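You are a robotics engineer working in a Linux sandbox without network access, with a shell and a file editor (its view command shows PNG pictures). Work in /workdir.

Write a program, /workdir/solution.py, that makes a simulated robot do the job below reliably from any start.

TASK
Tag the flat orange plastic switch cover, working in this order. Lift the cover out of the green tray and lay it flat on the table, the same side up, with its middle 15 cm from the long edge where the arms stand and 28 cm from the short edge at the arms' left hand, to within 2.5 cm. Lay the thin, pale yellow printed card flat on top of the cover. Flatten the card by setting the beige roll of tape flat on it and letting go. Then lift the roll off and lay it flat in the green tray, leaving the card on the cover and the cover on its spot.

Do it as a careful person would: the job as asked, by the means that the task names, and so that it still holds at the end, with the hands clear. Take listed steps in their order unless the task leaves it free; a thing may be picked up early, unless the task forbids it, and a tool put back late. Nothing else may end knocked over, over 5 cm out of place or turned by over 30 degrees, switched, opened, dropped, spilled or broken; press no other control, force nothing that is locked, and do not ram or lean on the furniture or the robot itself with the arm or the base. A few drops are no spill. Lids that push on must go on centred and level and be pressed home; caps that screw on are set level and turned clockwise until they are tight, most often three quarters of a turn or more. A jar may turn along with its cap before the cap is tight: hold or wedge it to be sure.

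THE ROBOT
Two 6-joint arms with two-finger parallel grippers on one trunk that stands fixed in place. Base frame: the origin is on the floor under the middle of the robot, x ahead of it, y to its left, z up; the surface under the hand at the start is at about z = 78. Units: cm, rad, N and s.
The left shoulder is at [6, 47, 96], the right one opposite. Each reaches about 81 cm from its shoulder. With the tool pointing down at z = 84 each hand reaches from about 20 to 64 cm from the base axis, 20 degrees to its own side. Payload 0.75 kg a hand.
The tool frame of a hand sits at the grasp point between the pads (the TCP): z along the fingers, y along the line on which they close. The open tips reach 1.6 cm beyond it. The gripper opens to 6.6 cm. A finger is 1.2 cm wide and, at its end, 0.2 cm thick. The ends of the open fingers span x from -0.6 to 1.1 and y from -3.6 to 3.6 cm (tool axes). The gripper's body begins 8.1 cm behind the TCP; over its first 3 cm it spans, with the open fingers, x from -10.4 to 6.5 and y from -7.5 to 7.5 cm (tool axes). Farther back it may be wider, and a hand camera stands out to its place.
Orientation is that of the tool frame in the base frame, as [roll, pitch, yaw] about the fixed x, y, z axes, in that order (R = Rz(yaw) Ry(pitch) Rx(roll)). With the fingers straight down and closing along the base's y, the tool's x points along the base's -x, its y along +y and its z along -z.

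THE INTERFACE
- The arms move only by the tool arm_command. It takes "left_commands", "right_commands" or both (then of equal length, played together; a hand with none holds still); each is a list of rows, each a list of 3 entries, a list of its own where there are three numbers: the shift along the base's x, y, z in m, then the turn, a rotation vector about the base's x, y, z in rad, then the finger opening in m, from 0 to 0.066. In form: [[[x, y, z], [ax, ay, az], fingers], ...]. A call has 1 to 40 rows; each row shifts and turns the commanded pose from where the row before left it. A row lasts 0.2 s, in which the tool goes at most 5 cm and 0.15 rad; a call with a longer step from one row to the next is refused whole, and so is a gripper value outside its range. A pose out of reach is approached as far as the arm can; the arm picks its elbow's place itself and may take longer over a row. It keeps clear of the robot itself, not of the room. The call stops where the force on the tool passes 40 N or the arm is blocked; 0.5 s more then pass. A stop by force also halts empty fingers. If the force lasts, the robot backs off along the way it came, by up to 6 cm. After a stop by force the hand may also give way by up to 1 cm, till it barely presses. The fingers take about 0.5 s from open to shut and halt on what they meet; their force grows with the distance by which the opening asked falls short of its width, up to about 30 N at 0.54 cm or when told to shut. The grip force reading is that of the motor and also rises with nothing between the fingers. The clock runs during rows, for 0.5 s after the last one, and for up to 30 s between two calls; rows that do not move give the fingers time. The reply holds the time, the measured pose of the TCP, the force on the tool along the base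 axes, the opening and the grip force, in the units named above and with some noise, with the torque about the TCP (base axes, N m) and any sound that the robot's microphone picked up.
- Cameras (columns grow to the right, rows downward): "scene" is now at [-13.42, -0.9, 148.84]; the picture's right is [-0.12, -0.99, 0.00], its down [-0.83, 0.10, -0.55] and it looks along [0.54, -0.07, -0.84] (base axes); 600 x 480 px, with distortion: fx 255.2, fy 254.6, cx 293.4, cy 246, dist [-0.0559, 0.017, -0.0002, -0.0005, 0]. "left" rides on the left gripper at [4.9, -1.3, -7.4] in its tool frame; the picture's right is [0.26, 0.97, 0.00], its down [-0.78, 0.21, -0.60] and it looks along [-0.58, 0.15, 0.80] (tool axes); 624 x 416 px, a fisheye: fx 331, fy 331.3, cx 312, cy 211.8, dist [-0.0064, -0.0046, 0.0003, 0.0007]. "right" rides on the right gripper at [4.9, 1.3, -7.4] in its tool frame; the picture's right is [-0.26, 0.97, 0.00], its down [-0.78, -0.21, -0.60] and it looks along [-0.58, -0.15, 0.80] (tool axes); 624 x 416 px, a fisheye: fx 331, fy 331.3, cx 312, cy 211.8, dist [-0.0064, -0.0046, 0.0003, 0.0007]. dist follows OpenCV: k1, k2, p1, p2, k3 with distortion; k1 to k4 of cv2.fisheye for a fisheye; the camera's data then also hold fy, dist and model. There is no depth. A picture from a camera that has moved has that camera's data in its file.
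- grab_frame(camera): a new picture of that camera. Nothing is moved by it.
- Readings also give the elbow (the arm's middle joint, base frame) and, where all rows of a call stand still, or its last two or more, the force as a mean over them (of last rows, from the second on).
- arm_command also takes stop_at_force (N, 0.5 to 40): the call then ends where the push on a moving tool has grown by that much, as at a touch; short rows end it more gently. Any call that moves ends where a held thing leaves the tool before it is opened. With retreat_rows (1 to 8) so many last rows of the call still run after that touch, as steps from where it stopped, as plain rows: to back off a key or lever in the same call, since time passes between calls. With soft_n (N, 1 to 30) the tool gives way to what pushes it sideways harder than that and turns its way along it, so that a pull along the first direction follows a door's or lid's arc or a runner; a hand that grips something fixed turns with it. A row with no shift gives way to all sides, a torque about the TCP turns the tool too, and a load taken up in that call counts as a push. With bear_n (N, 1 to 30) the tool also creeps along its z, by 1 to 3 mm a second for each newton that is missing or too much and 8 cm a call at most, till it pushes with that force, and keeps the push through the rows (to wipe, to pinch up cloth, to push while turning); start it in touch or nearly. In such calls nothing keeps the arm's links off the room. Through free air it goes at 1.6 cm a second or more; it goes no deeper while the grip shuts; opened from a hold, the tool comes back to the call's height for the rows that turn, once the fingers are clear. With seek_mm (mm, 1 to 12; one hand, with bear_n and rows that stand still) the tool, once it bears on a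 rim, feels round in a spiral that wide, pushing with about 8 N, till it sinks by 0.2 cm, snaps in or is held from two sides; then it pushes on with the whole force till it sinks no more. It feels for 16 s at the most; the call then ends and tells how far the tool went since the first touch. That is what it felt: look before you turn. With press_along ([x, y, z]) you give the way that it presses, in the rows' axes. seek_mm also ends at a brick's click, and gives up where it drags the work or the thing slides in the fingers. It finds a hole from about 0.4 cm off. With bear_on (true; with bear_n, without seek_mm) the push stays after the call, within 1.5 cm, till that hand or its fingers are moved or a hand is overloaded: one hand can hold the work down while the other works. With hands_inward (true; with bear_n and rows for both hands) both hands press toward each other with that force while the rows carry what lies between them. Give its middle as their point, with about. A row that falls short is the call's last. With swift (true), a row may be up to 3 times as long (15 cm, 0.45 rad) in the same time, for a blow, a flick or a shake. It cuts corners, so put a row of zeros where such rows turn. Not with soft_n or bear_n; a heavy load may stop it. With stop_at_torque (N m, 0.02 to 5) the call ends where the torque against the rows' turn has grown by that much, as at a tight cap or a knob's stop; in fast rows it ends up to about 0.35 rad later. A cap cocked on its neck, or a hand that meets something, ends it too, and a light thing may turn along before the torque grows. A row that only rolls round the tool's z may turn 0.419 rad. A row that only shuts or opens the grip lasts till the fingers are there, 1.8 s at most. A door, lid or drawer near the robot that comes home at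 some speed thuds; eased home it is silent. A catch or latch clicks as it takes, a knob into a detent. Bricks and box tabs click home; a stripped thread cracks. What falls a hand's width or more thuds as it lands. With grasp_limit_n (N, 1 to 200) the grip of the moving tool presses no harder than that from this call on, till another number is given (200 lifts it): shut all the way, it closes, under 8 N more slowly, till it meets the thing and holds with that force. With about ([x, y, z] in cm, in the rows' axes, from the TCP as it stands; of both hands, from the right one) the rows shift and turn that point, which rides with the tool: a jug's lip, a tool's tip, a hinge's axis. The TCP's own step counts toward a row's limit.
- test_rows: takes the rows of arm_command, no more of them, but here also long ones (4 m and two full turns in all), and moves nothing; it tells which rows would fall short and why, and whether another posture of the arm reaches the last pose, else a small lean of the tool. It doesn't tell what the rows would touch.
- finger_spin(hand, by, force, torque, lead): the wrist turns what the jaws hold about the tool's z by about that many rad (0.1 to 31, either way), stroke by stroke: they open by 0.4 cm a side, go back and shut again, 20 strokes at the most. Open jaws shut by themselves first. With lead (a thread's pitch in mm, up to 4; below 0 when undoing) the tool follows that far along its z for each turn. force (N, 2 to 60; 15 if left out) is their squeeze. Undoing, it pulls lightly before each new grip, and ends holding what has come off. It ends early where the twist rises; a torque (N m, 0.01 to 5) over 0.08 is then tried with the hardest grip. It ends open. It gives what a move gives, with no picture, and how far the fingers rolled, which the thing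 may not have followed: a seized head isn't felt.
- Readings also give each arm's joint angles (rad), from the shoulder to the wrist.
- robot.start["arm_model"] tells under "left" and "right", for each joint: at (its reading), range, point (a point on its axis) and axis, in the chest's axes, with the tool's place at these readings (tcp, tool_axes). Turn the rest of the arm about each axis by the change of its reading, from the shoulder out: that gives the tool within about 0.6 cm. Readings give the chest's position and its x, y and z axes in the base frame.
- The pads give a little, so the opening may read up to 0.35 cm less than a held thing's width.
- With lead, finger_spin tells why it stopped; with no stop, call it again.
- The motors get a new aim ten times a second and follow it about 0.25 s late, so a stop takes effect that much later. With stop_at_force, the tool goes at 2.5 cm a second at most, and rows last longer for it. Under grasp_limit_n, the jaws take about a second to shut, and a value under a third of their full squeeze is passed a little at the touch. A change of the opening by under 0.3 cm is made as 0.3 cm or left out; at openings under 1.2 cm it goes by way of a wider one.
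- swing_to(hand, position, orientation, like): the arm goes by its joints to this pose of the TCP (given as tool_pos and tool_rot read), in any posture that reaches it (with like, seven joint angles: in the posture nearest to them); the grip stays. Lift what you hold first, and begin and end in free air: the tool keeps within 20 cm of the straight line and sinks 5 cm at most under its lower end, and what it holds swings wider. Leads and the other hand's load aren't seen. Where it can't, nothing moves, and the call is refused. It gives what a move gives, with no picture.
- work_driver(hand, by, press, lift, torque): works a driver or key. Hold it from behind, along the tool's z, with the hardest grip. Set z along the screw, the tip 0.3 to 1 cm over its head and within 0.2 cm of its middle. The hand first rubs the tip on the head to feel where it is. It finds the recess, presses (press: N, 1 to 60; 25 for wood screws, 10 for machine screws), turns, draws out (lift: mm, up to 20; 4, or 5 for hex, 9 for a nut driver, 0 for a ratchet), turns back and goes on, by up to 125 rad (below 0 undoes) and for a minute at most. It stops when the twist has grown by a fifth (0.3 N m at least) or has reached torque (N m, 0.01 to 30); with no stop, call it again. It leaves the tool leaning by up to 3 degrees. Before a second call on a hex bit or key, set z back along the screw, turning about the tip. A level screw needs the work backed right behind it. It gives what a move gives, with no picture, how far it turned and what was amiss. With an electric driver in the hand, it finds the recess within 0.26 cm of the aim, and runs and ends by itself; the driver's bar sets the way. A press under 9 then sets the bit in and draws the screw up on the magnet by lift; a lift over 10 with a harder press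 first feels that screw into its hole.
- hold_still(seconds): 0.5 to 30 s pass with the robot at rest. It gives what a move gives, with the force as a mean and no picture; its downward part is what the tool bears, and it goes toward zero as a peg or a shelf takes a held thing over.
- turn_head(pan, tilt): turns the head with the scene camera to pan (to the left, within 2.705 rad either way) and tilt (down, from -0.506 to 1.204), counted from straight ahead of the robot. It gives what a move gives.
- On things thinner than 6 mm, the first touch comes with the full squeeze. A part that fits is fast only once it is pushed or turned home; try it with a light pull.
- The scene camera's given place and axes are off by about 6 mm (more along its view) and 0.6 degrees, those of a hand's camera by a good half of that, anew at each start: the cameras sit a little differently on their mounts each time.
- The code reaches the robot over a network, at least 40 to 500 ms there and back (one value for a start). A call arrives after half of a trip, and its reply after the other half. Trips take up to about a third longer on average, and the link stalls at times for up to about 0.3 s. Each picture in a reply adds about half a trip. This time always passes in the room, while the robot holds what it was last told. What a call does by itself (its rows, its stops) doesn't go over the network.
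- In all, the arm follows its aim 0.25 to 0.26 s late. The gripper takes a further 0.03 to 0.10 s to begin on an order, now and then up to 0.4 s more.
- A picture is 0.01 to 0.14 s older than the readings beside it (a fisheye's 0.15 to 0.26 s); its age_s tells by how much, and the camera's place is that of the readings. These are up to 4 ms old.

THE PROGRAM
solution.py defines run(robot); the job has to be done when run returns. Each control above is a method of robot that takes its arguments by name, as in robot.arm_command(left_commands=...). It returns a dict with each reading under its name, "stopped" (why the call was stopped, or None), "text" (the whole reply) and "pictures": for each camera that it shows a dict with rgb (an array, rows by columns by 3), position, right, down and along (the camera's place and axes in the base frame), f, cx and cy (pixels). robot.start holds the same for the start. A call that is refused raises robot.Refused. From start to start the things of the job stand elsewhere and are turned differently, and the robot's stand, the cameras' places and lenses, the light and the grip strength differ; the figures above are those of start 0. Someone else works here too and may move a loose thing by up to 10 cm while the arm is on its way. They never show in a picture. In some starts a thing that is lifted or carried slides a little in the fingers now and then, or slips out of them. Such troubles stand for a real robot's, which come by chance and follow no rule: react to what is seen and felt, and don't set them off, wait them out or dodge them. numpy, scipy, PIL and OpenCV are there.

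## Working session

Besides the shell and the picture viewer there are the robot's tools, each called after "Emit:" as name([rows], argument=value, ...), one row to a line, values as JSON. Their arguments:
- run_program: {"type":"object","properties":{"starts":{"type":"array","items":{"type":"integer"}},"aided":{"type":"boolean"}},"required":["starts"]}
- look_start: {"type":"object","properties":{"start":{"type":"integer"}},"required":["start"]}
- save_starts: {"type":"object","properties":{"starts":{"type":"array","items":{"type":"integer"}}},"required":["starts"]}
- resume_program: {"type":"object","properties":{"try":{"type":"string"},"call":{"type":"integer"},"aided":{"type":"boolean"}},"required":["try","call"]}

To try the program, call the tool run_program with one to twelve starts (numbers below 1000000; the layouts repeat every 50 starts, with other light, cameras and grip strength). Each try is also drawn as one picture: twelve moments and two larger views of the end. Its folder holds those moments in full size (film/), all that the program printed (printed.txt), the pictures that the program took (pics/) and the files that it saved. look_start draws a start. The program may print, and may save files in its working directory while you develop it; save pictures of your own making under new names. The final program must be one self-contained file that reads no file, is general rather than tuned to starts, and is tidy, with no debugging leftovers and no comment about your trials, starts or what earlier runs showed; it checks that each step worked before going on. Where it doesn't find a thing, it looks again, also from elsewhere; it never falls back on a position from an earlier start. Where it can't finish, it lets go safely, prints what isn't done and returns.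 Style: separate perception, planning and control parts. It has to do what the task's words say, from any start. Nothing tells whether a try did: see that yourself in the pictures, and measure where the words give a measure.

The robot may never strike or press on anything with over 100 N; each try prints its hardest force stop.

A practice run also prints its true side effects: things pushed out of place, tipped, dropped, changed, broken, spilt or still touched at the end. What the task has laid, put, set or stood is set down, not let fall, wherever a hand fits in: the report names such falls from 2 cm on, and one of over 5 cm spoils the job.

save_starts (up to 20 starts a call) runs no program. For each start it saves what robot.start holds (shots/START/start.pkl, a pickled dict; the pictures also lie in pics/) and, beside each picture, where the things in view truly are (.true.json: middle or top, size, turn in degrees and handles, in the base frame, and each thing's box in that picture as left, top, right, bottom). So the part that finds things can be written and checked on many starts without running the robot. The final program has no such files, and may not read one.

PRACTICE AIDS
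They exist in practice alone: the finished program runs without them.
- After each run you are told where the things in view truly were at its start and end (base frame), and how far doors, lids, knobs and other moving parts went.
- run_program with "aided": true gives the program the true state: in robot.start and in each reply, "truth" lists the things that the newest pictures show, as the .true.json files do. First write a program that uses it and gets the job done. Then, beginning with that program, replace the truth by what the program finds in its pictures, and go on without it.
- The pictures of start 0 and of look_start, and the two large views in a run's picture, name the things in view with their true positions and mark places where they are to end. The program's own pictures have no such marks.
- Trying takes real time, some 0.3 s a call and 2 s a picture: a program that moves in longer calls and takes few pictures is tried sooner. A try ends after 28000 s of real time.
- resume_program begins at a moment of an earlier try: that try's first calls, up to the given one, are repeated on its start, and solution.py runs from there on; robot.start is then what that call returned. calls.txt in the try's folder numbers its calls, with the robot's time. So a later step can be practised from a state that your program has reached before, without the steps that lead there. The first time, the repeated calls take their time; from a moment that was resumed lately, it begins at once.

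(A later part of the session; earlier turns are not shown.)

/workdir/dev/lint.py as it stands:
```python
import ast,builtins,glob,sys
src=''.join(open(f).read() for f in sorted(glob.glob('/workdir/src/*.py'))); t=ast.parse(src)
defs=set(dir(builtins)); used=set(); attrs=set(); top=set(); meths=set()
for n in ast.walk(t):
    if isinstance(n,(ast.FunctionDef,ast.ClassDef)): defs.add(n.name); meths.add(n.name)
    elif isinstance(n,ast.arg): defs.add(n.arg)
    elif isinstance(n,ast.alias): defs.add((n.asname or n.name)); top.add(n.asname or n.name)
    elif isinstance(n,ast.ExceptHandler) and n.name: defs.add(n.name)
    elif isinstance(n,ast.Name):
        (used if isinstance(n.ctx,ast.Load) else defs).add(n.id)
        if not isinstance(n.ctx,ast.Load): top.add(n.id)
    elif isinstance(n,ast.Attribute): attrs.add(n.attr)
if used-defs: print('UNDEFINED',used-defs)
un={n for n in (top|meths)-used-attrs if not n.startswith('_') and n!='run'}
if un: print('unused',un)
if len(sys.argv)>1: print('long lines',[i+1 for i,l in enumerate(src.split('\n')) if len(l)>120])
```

```bash
cd /workdir; ls; ls src dev; wc -l src/*; cat dev/build.sh; cat dev/hooks.py
```

```text
dev
pics
runs
shots
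solution.py
src
start0
dev:
L.py
R.py
base0.py
base1.py
build.sh
e1.py
e2.py
e3.py
e4.py
e5.py
fr.py
hooks.py
kin0.py
lay.sh
lg.sh
lib0.py
lint.py
mont.py
mp.py
summ.py
sv.py
sv2.py
t1.py
t10.py
t11.py
t12.py
t13.py
t14.py
t15.py
t2.py
t3.py
t4.py
t5.py
t6.py
t7.py
t8.py
t9.py
xarm.py
zoom.py

src:
00_head.py
10_view.py
20_kin.py
25_plan.py
27_card.py
30_arm.py
40_job.py
  226 src/00_head.py
  490 src/10_view.py
   71 src/20_kin.py
  222 src/25_plan.py
  240 src/27_card.py
  192 src/30_arm.py
  382 src/40_job.py
 1823 total
#!/bin/sh
cd /workdir; if [ "$1" = final ]; then cat src/*.py > solution.py; else cat src/*.py dev/hooks.py | sed "s/^#STOP/_STOP='$1'.split()/" > solution.py; fi; python3 -c "import ast;ast.parse(open('solution.py').read())"; wc -l solution.py
python3 dev/lint.py

# ---- development hooks ----
import pickle, traceback, sys
np.set_printoptions(precision=2,suppress=True,linewidth=220)
_NAMES={'blank switch cover':COVER,'head route card':CARD,'tape roll':ROLL,'moulder good tray':TRAY}
import builtins
_OUT=[]
def print(*a): _OUT.append(' '.join(map(str,a)))
_LOG=[]; _T={}; _N=[0]; _LAST={}
def _p(p): return 'None' if p is None else f"{p.position}y{np.degrees(p.yaw):.0f}"+(f"t{np.degrees(p.tilt):.1f}" if p.tilt>1e-3 else '')
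def _t(shape): 
    t=_T.get(shape)
    return '' if t is None else f"T{t['centre']}y{t['yaw']:.0f}t{t['tilt']}z{t['foot_top_z']}"+('' if t['n']==_N[0] else '(old)')
class _Robot:
    def __init__(s,r):
        s._r=r; s.start=dict(r.start); s.Refused=r.Refused
        if len(s.start.get('pictures') or {})<3:
            s.start['pictures']={c:r.grab_frame(camera=c)['pictures'][c] for c in ('left','right')}; _N[0]+=2; _LOG.extend([(-i,'grab_frame',{'camera':c},{},{c:{}}) for i,c in enumerate(('left','right'))])
    def __getattr__(s,n):
        f=getattr(s._r,n)
        def g(**kw):
            _N[0]+=1; r=f(**kw)
            for t in r.get('truth',[]) or []:
                if t['name'] in _NAMES and 'centre' in t: _T[_NAMES[t['name']]]={**t,'n':_N[0]}
            if 'left_tool_pos' in r: _LAST.update(r)
            if n=='grab_frame': print(f"   pic {_N[0]} {kw['camera']}",*[sh.name+_t(sh) for sh in (COVER,CARD,ROLL) if sh in _T and _T[sh]['n']==_N[0]])
            extra=[k for k in r if k not in s.start and k not in ('truth','taken','stopped','text','pictures') and 'mean' not in k and 'allow' not in k]
            if r.get('stopped') or extra: print(f"   !! {_N[0]} {n} stopped={r.get('stopped')}",[(k,str(r[k])[:150]) for k in extra])
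            _LOG.append((_N[0],n,kw,{k:v for k,v in r.items() if k not in ('pictures','text')},{k:{a:b for a,b in v.items() if a!='rgb'} for k,v in (r.get('pictures') or {}).items()}))
            return r
        return g
def _wrap(cls,name,after):
    f=getattr(cls,name) if cls else globals()[name]
    def g(*a,**k):
        r=f(*a,**k); after(r,*a,**k); return r
    if cls: setattr(cls,name,g)
    else: globals()[name]=g
def _st(a): return f"[{_N[0]} t{a.reply['time']:.0f}] {a.side[0]} at{a.pose.position} w{a.width:.2f}"
def _err(a,g): return f"err{a.pose.position-g.position}{np.degrees(turn_vector(a.pose.axes@g.axes.T)).round(1)}"
def _gl(r,a,*p,**k):
    who=sys._getframe(2).f_code.co_name; print(' ',_st(a),who,_err(a,p[-1]))
    if who in ('lay_card','nudge_card') and _T and _STOP: a.robot.grab_frame(camera='scene')
_wrap(Arm,'glide',_gl)
_wrap(Arm,'swing_to',lambda r,a,p,*x,**k: print(' ',_st(a),'swing_to',_err(a,p),'q',a.joints))
_wrap(Arm,'touch_down',lambda r,a: print(' ',_st(a),'touch_down','F',a.reply.get(a.side+'_mean force')))
_wrap(Arm,'rub',lambda r,a,s: print(' ',_st(a),'rub',s))
_wrap(Arm,'grip',lambda r,a,w: print(' ',_st(a),'grip',w,a.reply[a.side+'_finger_force']))
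_F=[None]
_FINDS=[]
def _raw(p): return (p.position,p.axes)
def _fd(r,v,sh,e):
    _F[0]=r; _FINDS.append((_N[0],sh.name,_raw(v.camera),np.packbits(v.hidden),_raw(e.pose),e.sideways,e.height,e.tilt,e.pivot,r and _raw(r.pose)))
_wrap(None,'find',_fd)
def _f(): return 'nofit' if _F[0] is None else f"vis{_F[0].visible:.2f} m{_F[0].matched:.2f} odd{_F[0].oddness:.1f}"
for _n in ('locate_level','locate_leaning'): _wrap(None,_n,lambda r,v,rd,b,sh,p,d,*a: print('  locate',sh.name,'exp',_p(p),'->',r and (_p(r[0])+f" lean{np.degrees(turn_vector(r[1].lean)).round(1)} rise{r[1].rise:.2f}"),_f()))
_wrap(None,'inspect',lambda r,v,sh,p,d,*a,**k: sys._getframe(2).f_code.co_name.startswith('locate') or print('  inspect',sh.name,'rel',r and (str((p.inverse()@r).position)+str(np.degrees(turn_vector((p.inverse()@r).axes)).round(1))),_f()))
_wrap(Handler,'survey',lambda r,j,*a,**k: print('SURVEY corner',_p(j.scene.corner),*[f"{s.name}{_p(p and j.scene.corner.inverse()@p)}" for s,p in j.scene.poses.items()]))
_wrap(None,'plan_transfer',lambda r,P,sc,sh,*a: print('LEG',sh.name,r and f"{r.side} tilt{np.degrees(np.arccos(-r.grip.axes[2,2])):.0f}{'lo' if r.grip.axes[0,0]<0 else 'hi'} {_p(r.pick)} -> {_p(r.place)}"))
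_wrap(None,'plan_drag',lambda r,*a: print('DRAG',round(r.cost,1),r.then and (r.then.shift,np.degrees(np.arccos(-r.then.axes[2,2])).round())))
def _lay(r,pl,sc,g,*a):
    if sys._getframe(2).f_code.co_name!='plan_pinch': l=r.then; print('LAY',l and f"az{np.degrees(l.azimuth):.0f} dip{np.degrees(l.dip):.0f} card{_p(l.card)} cover{_p(sc.poses[COVER])} cost{r.cost:.1f}")
_wrap(None,'plan_laying',_lay)
def _pin(r,pl,sc,*a):
    if sys._getframe(2).f_code.co_name!='plan_drag': p=r.then; print('PINCH',p and f"az{np.degrees(azimuth_of(p.opened)):.0f} dip{np.degrees(p.dip):.0f} grip{p.grip.position} cost{r.cost:.1f}")
_wrap(None,'plan_pinch',_pin)
_wrap(Job,'next_action',lambda r,*a: print('STEP',r and r[0]))
_wrap(None,'plan_nudge',lambda r,*a: print('STEP nudge',round(r.cost,1),r.then and (r.then.side,r.then.point,r.then.shift,r.then.axes[:,2],r.then.axes[:,1])))
_wrap(None,'shows_card',lambda r,*a: print('  shows_card',r))
_STOP=[]
#STOP
class _Done(Exception): pass
def _stop(r,*a,**k): raise _Done()
for _n in _STOP: _wrap(Handler,_n,_stop)
_run=run
def run(robot):
    try: _run(_Robot(robot))
    except _Done: pass
    except Exception: print("CRASH "+" ".join(traceback.format_exc().split("\n")[-2:-5:-1])); print("  "+traceback.format_exc()[-1500:].replace("\n","\n  "))
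    pickle.dump(_LOG,open('log.pkl','wb')); pickle.dump(_FINDS,open('finds.pkl','wb')); open('dbg.txt','w').write('\n'.join(_OUT)+'\n')
    builtins.print(' | '.join([l[:250 if l.startswith("CRASH") else 70] for l in _OUT if not l.startswith((' ','SURVEY','LEG','DRAG','PINCH','LAY','STEP'))][:6]))
```

```bash
cd /workdir; cat src/00*; cat src/10*
```

```text
"""Tag the switch cover: cover onto its spot, card onto the cover, flatten it with the roll, roll into the tray.

The file has four parts: geometry and the sizes of things, perception, planning, control.
Lengths are in cm and angles in rad, in the robot's base frame, unless a name says otherwise.
"""
from contextlib import suppress
from dataclasses import dataclass
from itertools import product

import cv2
import numpy as np
from scipy.ndimage import gaussian_filter1d, maximum_filter1d
from scipy.optimize import least_squares
from scipy.spatial.transform import Rotation

# ======================================================================================================
# Geometry and the sizes of things
# ======================================================================================================

UP = np.array([0.0, 0.0, 1.0])
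TABLE_Z = 78.0
SPOT_FROM_NEAR_EDGE = 15.0
SPOT_FROM_LEFT_EDGE = 28.0
EDGE_ROUNDING = 0.2             # the table's edge lies this far beyond where its top's colour ends
LEANING_TILT = 0.16             # a thing that looks more tilted than this leans on something
FULL_OPENING = 6.6
FINGER_X = (-0.07, 0.97)        # a fingertip's span along the tool's x
TIP = 1.6                       # how far the fingertips reach beyond the TCP


def turn(vector):
    return Rotation.from_rotvec(vector).as_matrix()


def turn_vector(axes):
    return Rotation.from_matrix(axes).as_rotvec()


def about_z(angle):
    c, s = np.cos(angle), np.sin(angle)
    return np.array([[c, -s, 0.0], [s, c, 0.0], [0.0, 0.0, 1.0]])


def about_y(angle):
    c, s = np.cos(angle), np.sin(angle)
    return np.array([[c, 0.0, s], [0.0, 1.0, 0.0], [-s, 0.0, c]])


def heading(angle):
    return np.array([np.cos(angle), np.sin(angle), 0.0])


def wrap(angle, period=2 * np.pi):
    return (angle + period / 2) % period - period / 2


def unit(vectors):
    return vectors / (np.linalg.norm(vectors, axis=-1, keepdims=True) + 1e-12)


def flat_distance(a, b):
    return float(np.hypot(a[0] - b[0], a[1] - b[1]))


def corner_distance(a, b):
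    """Signed distance from a corner, given the signed distances from its two faces."""
    return np.hypot(np.maximum(a, 0.0), np.maximum(b, 0.0)) + np.minimum(np.maximum(a, b), 0.0)


def box_points(*spans):
    return np.array(list(product(*(np.linspace(low, high, 1 + int(np.ceil((high - low) / 2.6))) for low, high in spans))))


@dataclass
class Pose:
    """A position and three axes (the columns of a rotation matrix)."""
    position: np.ndarray
    axes: np.ndarray

    @staticmethod
    def flat(x, y, z, yaw=0.0):
        return Pose(np.array([x, y, z], float), about_z(yaw))

    def __matmul__(self, other):
        return Pose(self.place(other.position), self.axes @ other.axes)

    def inverse(self):
        return Pose(-self.axes.T @ self.position, self.axes.T)

    def place(self, points):
        return np.asarray(points, float) @ self.axes.T + self.position

    def local(self, points):
        return (np.asarray(points, float) - self.position) @ self.axes

    def shifted(self, shift):
        return Pose(self.position + shift, self.axes)

    def raised(self, height):
        return self.shifted(height * UP)

    def toward(self, other, share):
        swing = turn_vector(other.axes @ self.axes.T)
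        return Pose(self.position + share * (other.position - self.position), turn(share * swing) @ self.axes)

    @property
    def yaw(self):
        return float(np.arctan2(self.axes[1, 0] - self.axes[0, 1], self.axes[0, 0] + self.axes[1, 1]))

    @property
    def tilt(self):
        return float(np.arccos(np.clip(self.axes[2, 2], -1.0, 1.0)))

    def levelled(self):
        return Pose.flat(*self.position, self.yaw)

    def levelling(self):
        """The smallest rotation that makes this pose's z axis vertical."""
        return turn(unit(np.cross(self.axes[:, 2], UP)) * self.tilt)


@dataclass(frozen=True)
class Shape:
    """A box or an upright cylinder, perhaps hollow above a floor; its frame sits in the middle of its underside."""
    name: str
    length: float
    width: float
    height: float
    round: bool = False
    hollow: object = None
    floor: float = 0.0

    def rim(self, z):
        if self.round:
            angles = np.linspace(0.0, 2 * np.pi, 40, endpoint=False)
            flat = np.c_[np.cos(angles), np.sin(angles)] * self.width / 2
        else:
            flat = np.array([[1, 1], [-1, 1], [-1, -1], [1, -1]]) * [self.length / 2, self.width / 2]
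        return np.c_[flat, np.full(len(flat), z)]

    @property
    def corners(self):
        return np.vstack([self.rim(0.0), self.rim(self.height)]) if self.height else self.rim(0.0)

    @property
    def skeleton(self):
        """Points spread over the whole shape."""
        if self.round:
            return self.corners
        return box_points((-self.length / 2, self.length / 2), (-self.width / 2, self.width / 2), (0.0, self.height))

    def side_distance(self, points):
        """Signed distance of points (in the shape's frame) from its footprint, seen from above."""
        flat = np.asarray(points, float)[..., :2]
        if self.round:
            return np.linalg.norm(flat, axis=-1) - self.width / 2
        return corner_distance(*np.moveaxis(np.abs(flat) - [self.length / 2, self.width / 2], -1, 0))

    def distance(self, points):
        """Signed distance of points (in the shape's frame) from its surface."""
        points = np.asarray(points, float)
        solid = corner_distance(self.side_distance(points), np.abs(points[..., 2] - self.height / 2) - self.height / 2)
        return np.maximum(solid, -self.hollow.distance(points - self.floor * UP)) if self.hollow else solid


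COVER = Shape("cover", 11.0, 6.0, 1.8)
CARD = Shape("card", 12.7, 7.6, 0.0)
ROLL = Shape("roll", 11.0, 11.0, 4.8, round=True, hollow=Shape("bore", 7.6, 7.6, 40.0, round=True), floor=-10.0)
TRAY = Shape("tray", 26.0, 20.0, 6.0, hollow=Shape("well", 22.0, 16.0, 40.0), floor=0.8)
TABLE = Shape("table", 60.0, 100.0, 4.0)
CLUTTER = Shape("other things", 60.0, 40.0, 17.0)


@dataclass
class Scene:
    """The things' poses and the table's near left corner, whose x runs along the left edge and y off the table."""
    corner: Pose
    poses: dict

    @property
    def table(self):
        return self.corner @ Pose.flat(TABLE.length / 2, -TABLE.width / 2, -TABLE.height)

    @property
    def spot(self):
        return self.corner.place([SPOT_FROM_NEAR_EDGE, -SPOT_FROM_LEFT_EDGE, 0.0])

    @property
    def clutter(self):
        """The part of the table beyond the tray, which is left to whatever else stands there."""
        tray_end = self.corner.local(self.poses[TRAY].place(TRAY.corners))[:, 1].min()
        return self.corner @ Pose.flat(TABLE.length / 2, tray_end - 4.0 - CLUTTER.width / 2, 0.0)

    def top(self, shape):
        return self.poses[shape].place([0.0, 0.0, shape.height])

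    def lies_on(self, shape):
        """What a thing lies flat on; None if it leans."""
        pose = self.poses[shape]
        return None if pose.tilt > LEANING_TILT else self.support(shape, pose.position)[0]

    def overlaps(self, upper, lower):
        """Whether, seen from above, one thing reaches over another."""
        return lower.side_distance(self.poses[lower].local(self.poses[upper].place(upper.skeleton))).min() < -0.3

    def apart(self, one, other):
        return flat_distance(self.poses[one].position, self.poses[other].position)

    def with_pose(self, shape, pose):
        return Scene(self.corner, {**self.poses, shape: pose})

    def shifted(self, shift):
        return Scene(self.corner.shifted(shift), {shape: pose.shifted(shift) for shape, pose in self.poses.items()})

    def support(self, shape, position):
        """What a thing with its middle at this position would lie on, and at which height."""
        def beside(other):
            return other.side_distance(self.poses[other].local(position)) if other in self.poses else np.inf

        if shape is not TRAY and beside(TRAY) < 0.0:
            return TRAY, TABLE_Z + TRAY.floor
        if shape in (CARD, ROLL) and beside(COVER) < shape.width / 2 - 2.0:
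            return COVER, self.poses[COVER].position[2] + COVER.height
        return TABLE, TABLE_Z


# ======================================================================================================
# Perception
# ======================================================================================================

class View:
    """One picture together with its camera."""

    def __init__(self, picture, offset=0.0):
        self.rgb = np.asarray(picture["rgb"], np.float32)
        self.rows, self.columns = self.rgb.shape[:2]
        axes = np.array([picture["right"], picture["down"], picture["along"]], float).T
        self.camera = Pose(np.asarray(picture["position"], float) + offset, turn(turn_vector(axes)))
        self.focal = float(picture["f"])
        self.matrix = np.array([[self.focal, 0, picture["cx"]],
                                [0, picture.get("fy", self.focal), picture["cy"]], [0, 0, 1]], float)
        self.dist = np.asarray(picture["dist"], float)
        self.fisheye = picture.get("model") == "fisheye"
        smooth = cv2.GaussianBlur(self.rgb, (0, 0), 0.8)
        self.logs = np.log(smooth + 8.0)
        brightest, dimmest = smooth.max(axis=2), smooth.min(axis=2)
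        black = (brightest < 0.3 * np.percentile(brightest, 90)) & (brightest - dimmest < 0.25 * brightest + 3)
        self.hidden = cv2.morphologyEx(black.astype(np.uint8), cv2.MORPH_OPEN, np.ones((5, 5), np.uint8)) > 0

    def project(self, points):
        local = self.camera.local(points)
        sideways = np.hypot(local[..., 0], local[..., 1]) + 1e-9
        angle = np.minimum(np.arctan2(sideways, local[..., 2]), 1.4 if self.fisheye else 1.1)
        if self.fisheye:
            radius = angle * np.polyval([*self.dist[3::-1], 1.0], angle ** 2)
        else:
            radius = np.tan(angle) * np.polyval([*self.dist[[4, 1, 0]], 1.0], np.tan(angle) ** 2)
        return local[..., :2] * (radius / sideways)[..., None] * np.diag(self.matrix)[:2] + self.matrix[:2, 2]

    def rays(self, pixels):
        undistort = cv2.fisheye.undistortPoints if self.fisheye else cv2.undistortPoints
        flat = undistort(np.array(pixels, float).reshape(-1, 1, 2), self.matrix, self.dist)[:, 0]
        return unit(np.c_[flat, np.ones(len(flat))]) @ self.camera.axes.T

    def on_plane(self, pixels, plane):
        """Where the pixels' rays meet the x-y plane of a pose, in that pose's frame."""
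        origin, rays = plane.local(self.camera.position), self.rays(pixels) @ plane.axes
        reach = -origin[2] / np.where(rays[:, 2] * origin[2] < -1e-3, rays[:, 2], -1e-3 * np.sign(origin[2]))
        return origin + reach[:, None] * rays

    def inside(self, pixels, margin=0.0):
        return np.all((pixels >= margin) & (pixels <= np.array([self.columns, self.rows]) - 1 - margin), axis=-1)

    def hide(self, region, margin=0):
        self.hidden |= cv2.dilate(region.astype(np.uint8), np.ones((2 * margin + 1,) * 2, np.uint8)) > 0

    def shows(self, pixels):
        """Which pixels (a two-dimensional array) are well inside the picture and well away from what's hidden."""
        hidden = cv2.dilate(self.hidden.astype(np.uint8), np.ones((9, 9), np.uint8))
        return self.inside(pixels, 5.0) & (self.sample(hidden, pixels) < 0.5)

    @staticmethod
    def sample(image, pixels):
        """Interpolated values of an image at a two-dimensional array of pixels."""
        pixels = np.asarray(pixels, np.float32)
        return cv2.remap(image.astype(np.float32), pixels[..., 0], pixels[..., 1], cv2.INTER_LINEAR,
                         borderMode=cv2.BORDER_REPLICATE)


def colour_map(view, shape, focus):
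    """A map that is high on the thing, and the levels at which to try cutting it. The thing is looked for in focus."""
    red, green, blue = np.moveaxis(view.logs, 2, 0)
    warm = red - blue
    if shape is COVER:
        return np.where(view.hidden, 0.0, red - green), (0.5, 0.3)
    if shape is TRAY:
        return green - np.maximum(red, blue), (0.2,)
    plain = ~view.hidden & (np.abs(red - green) < 0.25) & (np.abs(warm - 0.2) < 0.45)
    usual = float(np.median(warm[plain])) if plain.any() else 0.2
    if shape is ROLL:
        beige = ~view.hidden & (red - green > -0.12) & (red - green < 0.4 * warm + 0.15)
        return np.where(beige, warm, usual), usual + np.array([0.3, 0.42, 0.2])
    size = 5 if view.fisheye else 3
    pale = cv2.morphologyEx(green + 0.5 * np.clip(warm, 0.0, 0.4), cv2.MORPH_CLOSE, np.ones((size, size), np.uint8))
    pale[view.hidden | (warm > (0.9 if view.fisheye else usual + 0.38))] = 0.0
    brightest = np.sort(np.r_[np.zeros(900), pale[focus]])[-900 if view.fisheye else -60]
    return pale, brightest - np.array([0.06, 0.12, 0.2, 0.3, 0.42])


def edge_shift(view, pixels, normals):
    """How far along its normal each pixel is from where the colour is halfway between both sides."""
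    half = 3.0 if view.fisheye else 2.0
    steps = np.linspace(-half, half, 13)
    colours = view.sample(view.rgb, pixels[:, None] + steps[:, None] * normals[:, None])
    change = colours[:, :1] - colours[:, -1:]
    share = ((colours - colours[:, -1:]) * change).sum(axis=2) / ((change ** 2).sum(axis=2) + 1e-6)
    share = np.clip(share, 0.0, 1.0)
    return (share[:, 1:] + share[:, :-1]).mean(axis=1) * half - half


def outward(pixels, stride):
    """Outward normals of a closed chain of pixels."""
    along = np.roll(pixels, -stride, axis=0) - np.roll(pixels, stride, axis=0)
    sense = np.sign(cv2.contourArea(pixels.astype(np.float32), oriented=True))
    return sense * unit(np.c_[along[:, 1], -along[:, 0]])


def border(view, contour):
    """Sub-pixel points of a contour, without those at the picture's edge or next to the robot."""
    pixels = contour[:, 0].astype(float)
    normals = outward(pixels, 3)
    pixels += 0.5 * normals
    beyond = pixels[:, None] + np.array([1.0, 2.5, 4.0])[:, None] * normals[:, None]
    keep = view.inside(pixels, 4.0) & (view.sample(view.hidden, beyond).max(axis=1) < 0.5)
    return (pixels + np.clip(edge_shift(view, pixels, normals), -1.2, 2.0)[:, None] * normals)[keep]


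def cone(view, points):
    """The directions, in order, that outline a convex set of points as the camera sees it."""
    rays = unit(points - view.camera.position)
    middle = unit(rays.mean(axis=0))
    across = unit(np.cross(middle, view.camera.axes[:, 1]))
    flat = np.c_[rays @ across, rays @ np.cross(middle, across)] / (1.0 + rays @ middle)[:, None]
    depth = np.maximum(rays @ middle, 0.05)
    order = cv2.convexHull((flat * ((1.0 + depth) / depth)[:, None] * 1000).astype(np.float32), returnPoints=False)
    return rays[order[:, 0]]


def cone_gap(view, points, rays):
    """By how many pixels the rays pass outside (+) or inside (-) the outline of a convex set of points."""
    outline = cone(view, points)
< truncated lines 352-438 >
... pivot: np.ndarray = None


def fit_pose(view, outlines, start, expected):
    """The pose near start whose outlines (points, pixels) pass through their pixels, and its oddness in deviations."""
    outlines = [(points, view.rays(pixels[::1 + len(pixels) // 150])) for points, pixels in outlines if len(pixels)]
    pivot = start.position if expected.pivot is None else expected.pivot
    spread = np.array([10.0, 10.0, expected.height, expected.tilt, expected.tilt, 1.0])

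    def pose_of(change):
        lean = turn(start.axes @ [change[3], change[4], 0.0])
        return Pose(pivot + lean @ (start.position + start.axes @ change[:3] - pivot),
                    lean @ start.axes @ about_z(change[5]))

    def errors(change, softness):
        gaps = np.concatenate([cone_gap(view, pose_of(change).place(points), rays) for points, rays in outlines])
        return np.r_[np.sign(gaps) * softness * np.sqrt(np.log1p((gaps / softness) ** 2)), change / spread]

    change = np.zeros(6)
    for softness in (6.0, 2.0, 0.7):
        change = least_squares(errors, change, args=(softness,), x_scale=[1, 1, 1, 0.1, 0.1, 0.1],
                               max_nfev=15, ftol=1e-4).x
    return pose_of(change), float(np.linalg.norm((change / spread)[2:5]))


def agreement(view, outlines, pose):
    """The share of a pose's outlines that is in view, and the share of that which lies on their pixels."""
    visible, matched = [], []
    for points, pixels in outlines:
        predicted = outline_pixels(view, pose.place(points))
        visible.append(view.shows(predicted[None])[0])
        nearest = np.linalg.norm(predicted[:, None] - pixels[None], axis=2).min(axis=1, initial=np.inf)
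        matched.append(nearest[visible[-1]] < (2.5 if view.fisheye else 1.3))
    return float(np.mean(visible)), float(np.concatenate(matched).mean()) if np.any(visible) else 0.0


def bore_pixels(view, rim, reach):
    """Where the roll's bright top meets its bore, searched for so many pixels around the points of a rim."""
    pixels = outline_pixels(view, rim, 200)
    lines = pixels[:, None] + np.arange(-reach, reach, 0.5)[:, None] * outward(pixels, 2)[:, None]
    rises = gaussian_filter1d(view.sample(view.logs[..., 0], lines), 2.0, axis=1, order=1) * view.shows(lines)
    return lines[np.arange(len(lines)), rises.argmax(axis=1)][rises.max(axis=1) > 0.012]


def match(view, shape, pixels, guess, expected):
    """Fits a thing to its border pixels; seen from close by, the rim of the roll's bore is fitted as well."""
    outlines = [(shape.corners, pixels)]
    pose, oddness = fit_pose(view, outlines, guess, expected)
    if shape is ROLL and view.fisheye:
        rim = ROLL.hollow.rim(ROLL.height)
        for reach in (25.0, 8.0):
            outlines[1:] = [(rim, bore_pixels(view, pose.place(rim), reach))]
            pose, oddness = fit_pose(view, outlines, guess, expected)
    return Sighting(pose, *agreement(view, outlines, pose), oddness)


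def first_guesses(view, shape, contour, expected):
    """Rough poses from a blob's footprint; none if the blob has the wrong size."""
    plane = expected @ Pose.flat(0, 0, shape.height / 2)
    flat = view.on_plane(cv2.convexHull(contour)[:, 0], plane)[:, :2].astype(np.float32)
    middle, sides, degrees = cv2.minAreaRect(flat)
    if not (0.25 * shape.length * shape.width < sides[0] * sides[1] and max(sides) < 1.6 * shape.length + shape.height):
        return []
    yaws = [wrap(np.radians(degrees + 90 * k), np.pi) for k in (0, 1) if sides[k] > 0.75 * sides[1 - k]]
    return [expected @ Pose.flat(*middle, 0.0, yaw) for yaw in ([0.0] if shape.round else yaws)]


def find(view, shape, expected):
    """Looks for a thing around its expected pose; gives the best sighting or None."""
    drops = np.arange(0.0, 2.5 * expected.height, 1.4) if expected.sideways < 20.0 else []
    focus = silhouette(view, expected.pose.place(shape.corners)) if view.fisheye else ~view.hidden
    values, levels = colour_map(view, shape, focus)
    best = None
    for level in levels:
        mask = cv2.morphologyEx((values > level).astype(np.uint8), cv2.MORPH_OPEN, np.ones((3, 3), np.uint8))
        contours = [c for c in cv2.findContours(mask, cv2.RETR_EXTERNAL, cv2.CHAIN_APPROX_NONE)[0] if len(c) > 20]
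        guesses = [guess for contour in contours for guess in first_guesses(view, shape, contour, expected.pose)
                   if np.linalg.norm(guess.position - expected.pose.position) < expected.sideways + shape.width / 2]
        for guess in guesses + [expected.pose.raised(-drop) for drop in drops]:
            borders = [border(view, contour) for contour in contours
                       if cone_gap(view, guess.place(shape.corners), view.rays(contour[::5])).min() < 2.0]
            pixels = np.vstack(borders + [np.zeros((0, 2))])
            if len(pixels) < 20:
                continue
            sighting = match(view, shape, pixels, guess, expected)
            near = np.hypot(*expected.pose.local(sighting.pose.position)[:2]) < expected.sideways
            if near and sighting.oddness < 4.0 and (best is None or sighting.merit > best.merit):
                best = sighting
        if best is not None and best.matched > 0.95:
            break
    enough = 0.6 if shape is ROLL and view.fisheye else 0.7       # the roll's rim is hard to tell from the card
    return best if best is not None and best.matched > enough and best.visible > 0.3 else None


def find_edge(view, guess, half_length, reach):
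    """The first straight change of colour met on the way out along guess's y, as a pose like guess; or None."""
    along, across = np.linspace(-half_length, half_length, 61), np.arange(-reach, reach, 0.1)
    strip = np.stack([*np.meshgrid(along, across, indexing="ij"), np.zeros((len(along), len(across)))], axis=-1)
    angles = np.radians(np.arange(-2.0, 2.1, 0.25))
    blur = 2.5
    strengths = []
    for angle in angles:
        pixels = view.project((guess @ Pose.flat(0, 0, 0, angle)).place(strip))
        seen = ~maximum_filter1d(~view.inside(pixels, 2.0) | (view.sample(view.hidden, pixels) > 0), 15, axis=1)
        slopes = gaussian_filter1d(view.sample(view.logs, pixels), blur, axis=1, order=1)
        changes = np.sort(np.where(seen, np.linalg.norm(slopes, axis=2) * blur * np.sqrt(2 * np.pi), np.inf), axis=0)
        count = seen.sum(axis=0)
        strengths.append(np.where(count >= 40, changes[count // 4, np.arange(len(across))], 0.0))
    strengths = np.array(strengths)
    threshold = max(0.06, 0.4 * strengths.max())
    if strengths.max() <= threshold:
        return None
    onset = np.argmax(strengths.max(axis=0) > threshold)
    best = np.argmax(strengths[:, onset:onset + 25].max(axis=1))
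    peak = np.argmax((strengths[best] > threshold) & (strengths[best] == maximum_filter1d(strengths[best], 5)))
    peak = min(peak, np.argmax(strengths[best] > 0.7 * threshold) + 7)
    return guess @ Pose.flat(0, 0, 0, angles[best]) @ Pose.flat(0.0, across[peak], 0.0)


def find_corner(view):
    """The table's near left corner in a picture from the head, or None."""
    near = find_edge(view, Pose.flat(36.0, -12.0, TABLE_Z, np.pi / 2), 32.0, 11.0)
    left = near and find_edge(view, Pose.flat(near.position[0] + 28.0, 32.0, TABLE_Z), 26.0, 22.0)
    if not left:
        return None
    back = near.local(left.position)[1] / (near.axes[:, 1] @ left.axes[:, 0])
    return Pose.flat(*left.place([-back, EDGE_ROUNDING, 0.0]), (left.yaw + near.yaw - np.pi / 2) / 2)


def find_anywhere(view, shape, corner):
    """A thing's pose as if it lay on the table, level or else leaning; None if it's largely covered or not there."""
    middle = corner @ Pose.flat(25.0, -35.0, 0.0)
    level = find(view, shape, Expectation(middle, 50.0))
    if level is not None and level.visible < (0.8 if shape is COVER else 0.45):
        level = None
    if shape is not TRAY and (level is None or level.matched < 0.85):
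        leaning = find(view, shape, Expectation(middle.raised(1.0), 50.0, 0.5, 0.3))
        if leaning and leaning.visible > 0.65 and leaning.matched > max(0.85, level.matched + 0.15 if level else 0.0):
            return leaning.pose if leaning.pose.tilt > LEANING_TILT else leaning.pose.levelled()
    return level and level.pose.levelled()


def find_covered(view, lids, earlier, card):
    """The cover's pose under lids (a pixel mask): near an earlier one, filling the orange and showing nowhere else."""
    near = silhouette(view, earlier.place(box_points((-15.0, 15.0), (-13.0, 13.0), (0.0, 0.0))))
    orange = near & (colour_map(view, COVER, near)[0] > 0.5)
    bare = np.argwhere(near & ~orange & ~lids)[::2]
    rays = view.rays(np.vstack([np.argwhere(orange), bare])[:, ::-1])
    sides = np.r_[np.ones(orange.sum()), -np.ones(len(bare))]
    slack = np.where(sides > 0, 0.0, 1.0)       # the cover's shaded foot doesn't look orange
    before = np.r_[earlier.position[:2], earlier.yaw]

    def errors(guess):
        corners = Pose.flat(*guess[:2], earlier.position[2], guess[2]).place(COVER.corners)
        return np.r_[np.maximum(sides * cone_gap(view, corners, rays) - slack, 0.0), (guess - before) / [1.0, 1.0, 0.2]]

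    fits = [least_squares(errors, start, loss="soft_l1", x_scale=[1, 1, 0.2], max_nfev=30)
            for start in (before, [*card.position[:2], earlier.yaw - 0.5], [*card.position[:2], earlier.yaw + 0.5])]
    best = min(fits, key=lambda fit: fit.cost)
    return Pose.flat(*best.x[:2], earlier.position[2], best.x[2]) if best.cost < 100.0 else None


def onto_support(view, scene, shape, pose):
    """Slides a level pose along the line of sight until the thing lies on what's under it."""
    ray = view.camera.position - pose.place([0.0, 0.0, shape.height / 2])
    _, height = scene.support(shape, pose.position + ray / ray[2] * (TABLE_Z + 1.0 - pose.position[2]))
    return pose if pose.tilt > LEANING_TILT else pose.shifted(ray / ray[2] * (height - pose.position[2]))


def hide_room(view, corner, tray=None):
    """Hides all but the table's left part; once the tray is known, that part ends just beyond it."""
    front, end = (-1.5, -85.0) if tray is None else (0.5, corner.local(tray.position)[1] - 13.0)
    view.hide(~silhouette(view, corner.place(box_points((front, TABLE.length), (end, 9.0), (0.0, 8.0)))))


def read_scene(picture, earlier):
    """The scene in a picture from the head, or None. An earlier scene helps with what's covered up."""
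    view = View(picture)
    corner = find_corner(view)
    if corner is None:
        return None
    hide_room(view, corner)
    seen, lids = {}, np.zeros_like(view.hidden)
    for shape in (TRAY, ROLL, CARD, COVER):
        pose = find_anywhere(view, shape, corner)
        if earlier is not None:
            before = corner @ earlier.corner.inverse() @ earlier.poses[shape]
            if shape is CARD and flat_distance(before.position, seen[ROLL].position) < 9.0:
                pose = pose if pose and flat_distance(pose.position, before.position) < 12.0 else before
            elif shape is COVER and pose is None:
                pose = find_covered(view, lids, before, seen[CARD])
        if pose is None:
            return None
        if shape is TRAY:
            hide_room(view, corner, pose)
        else:
            lids |= silhouette(view, pose.place(shape.corners))
            view.hide(lids)
        seen[shape] = pose
    scene = Scene(corner, {})
    for shape in (TRAY, COVER, CARD, ROLL):
        scene.poses[shape] = onto_support(view, scene, shape, seen[shape])
    return scene


def shows_card(view, pose):
    """Whether the part of the picture where a card in this pose would be is mostly pale yellow."""
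    red, green, blue = np.moveaxis(view.logs, 2, 0)
    region = silhouette(view, pose.place(CARD.corners))
    near = cv2.dilate(region.astype(np.uint8), np.ones((31, 31), np.uint8)) > 0
    around = (cv2.dilate(near.astype(np.uint8), np.ones((61, 61), np.uint8)) > 0) & ~near & ~view.hidden
    pale = (green > np.percentile(green[around], 60) + 0.1) & (green - blue > 0.15) & (np.abs(red - green) < 0.2)
    return np.sum(pale & near & ~view.hidden) > 0.25 * np.sum(region & ~view.hidden)


@dataclass
class Bias:
    """How a hand truly lies compared with its readings: leaning about the TCP, and a little higher."""
    lean: np.ndarray
    rise: float

    def true(self, reading):
        return Pose(reading.position + self.rise * UP, self.lean @ reading.axes)

    def reading(self, pose):
        return Pose(pose.position - self.rise * UP, self.lean.T @ pose.axes)


@dataclass
class Doubt:
    """How far a thing may show from where it's expected: sideways, in height and in tilt."""
    sideways: float
    height: float
    tilt: float


FIRST_LOOK = Doubt(3.5, 0.5, 0.08)
FIRST_LOOK_WRIST_UP = Doubt(7.0, 1.0, 0.08)
LATER_LOOK = Doubt(1.2, 0.2, 0.02)
IN_HAND = Doubt(4.0, 1.2, 0.15)
FROM_HEAD = Doubt(12.0, 0.01, 0.001)


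def inspect(view, shape, expected, doubt, pivot=None, visible=0.0):
    """A thing's pose, turned as little from the expected one as its looks allow; None unless enough is visible."""
    sighting = find(view, shape, Expectation(expected, doubt.sideways, doubt.height, doubt.tilt, pivot))
    if sighting is None or sighting.visible < visible:
        return None
    turned = (expected.inverse() @ sighting.pose).yaw
    return sighting.pose @ Pose.flat(0, 0, 0, (0.0 if shape.round else wrap(turned, np.pi)) - turned)


def locate_level(view, reading, bias, shape, pose, doubt):
    """Sees a thing that lies level at a known height, from a hand. Gives its pose and the hand's bias, or None.

    What looks a little tilted or too high is put down to the hand, and so is a small turn at a first look.
    """
    seen = inspect(view, shape, reading @ bias.true(reading).inverse() @ pose, doubt, reading.position)
    if seen is None or seen.tilt > LEANING_TILT:
        return None
    lean = Pose(reading.position, bias.lean @ seen.axes).levelling() @ bias.lean
    turned = 0.0 if shape.round else wrap(Pose(reading.position, lean @ seen.axes).yaw - pose.yaw)
    if doubt is not LATER_LOOK and abs(turned) < 0.17:
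        lean, turned = about_z(-turned) @ lean, 0.0
    x, y, z = reading.position + lean @ (seen.position - reading.position)
    if abs(turned) > 0.5:
        return None
    return Pose.flat(x, y, pose.position[2], pose.yaw + turned), Bias(lean, pose.position[2] - z)


def locate_leaning(view, reading, bias, shape, pose, doubt, floor):
    """Sees a thing that leans with its lowest point on a floor. Gives its pose and the hand's bias, or None."""
    to_reading = reading @ bias.true(reading).inverse()
    seen = inspect(view, shape, to_reading @ pose, Doubt(doubt.sideways + 1.0, 1.5, 0.35))
    if seen is None or seen.tilt < LEANING_TILT / 2:
        return None
    seen = to_reading.inverse() @ seen
    sink = np.clip(seen.place(shape.corners)[:, 2].min() - floor, -1.5, 1.5)
    return seen.raised(-sink), Bias(bias.lean, bias.rise - sink)
```

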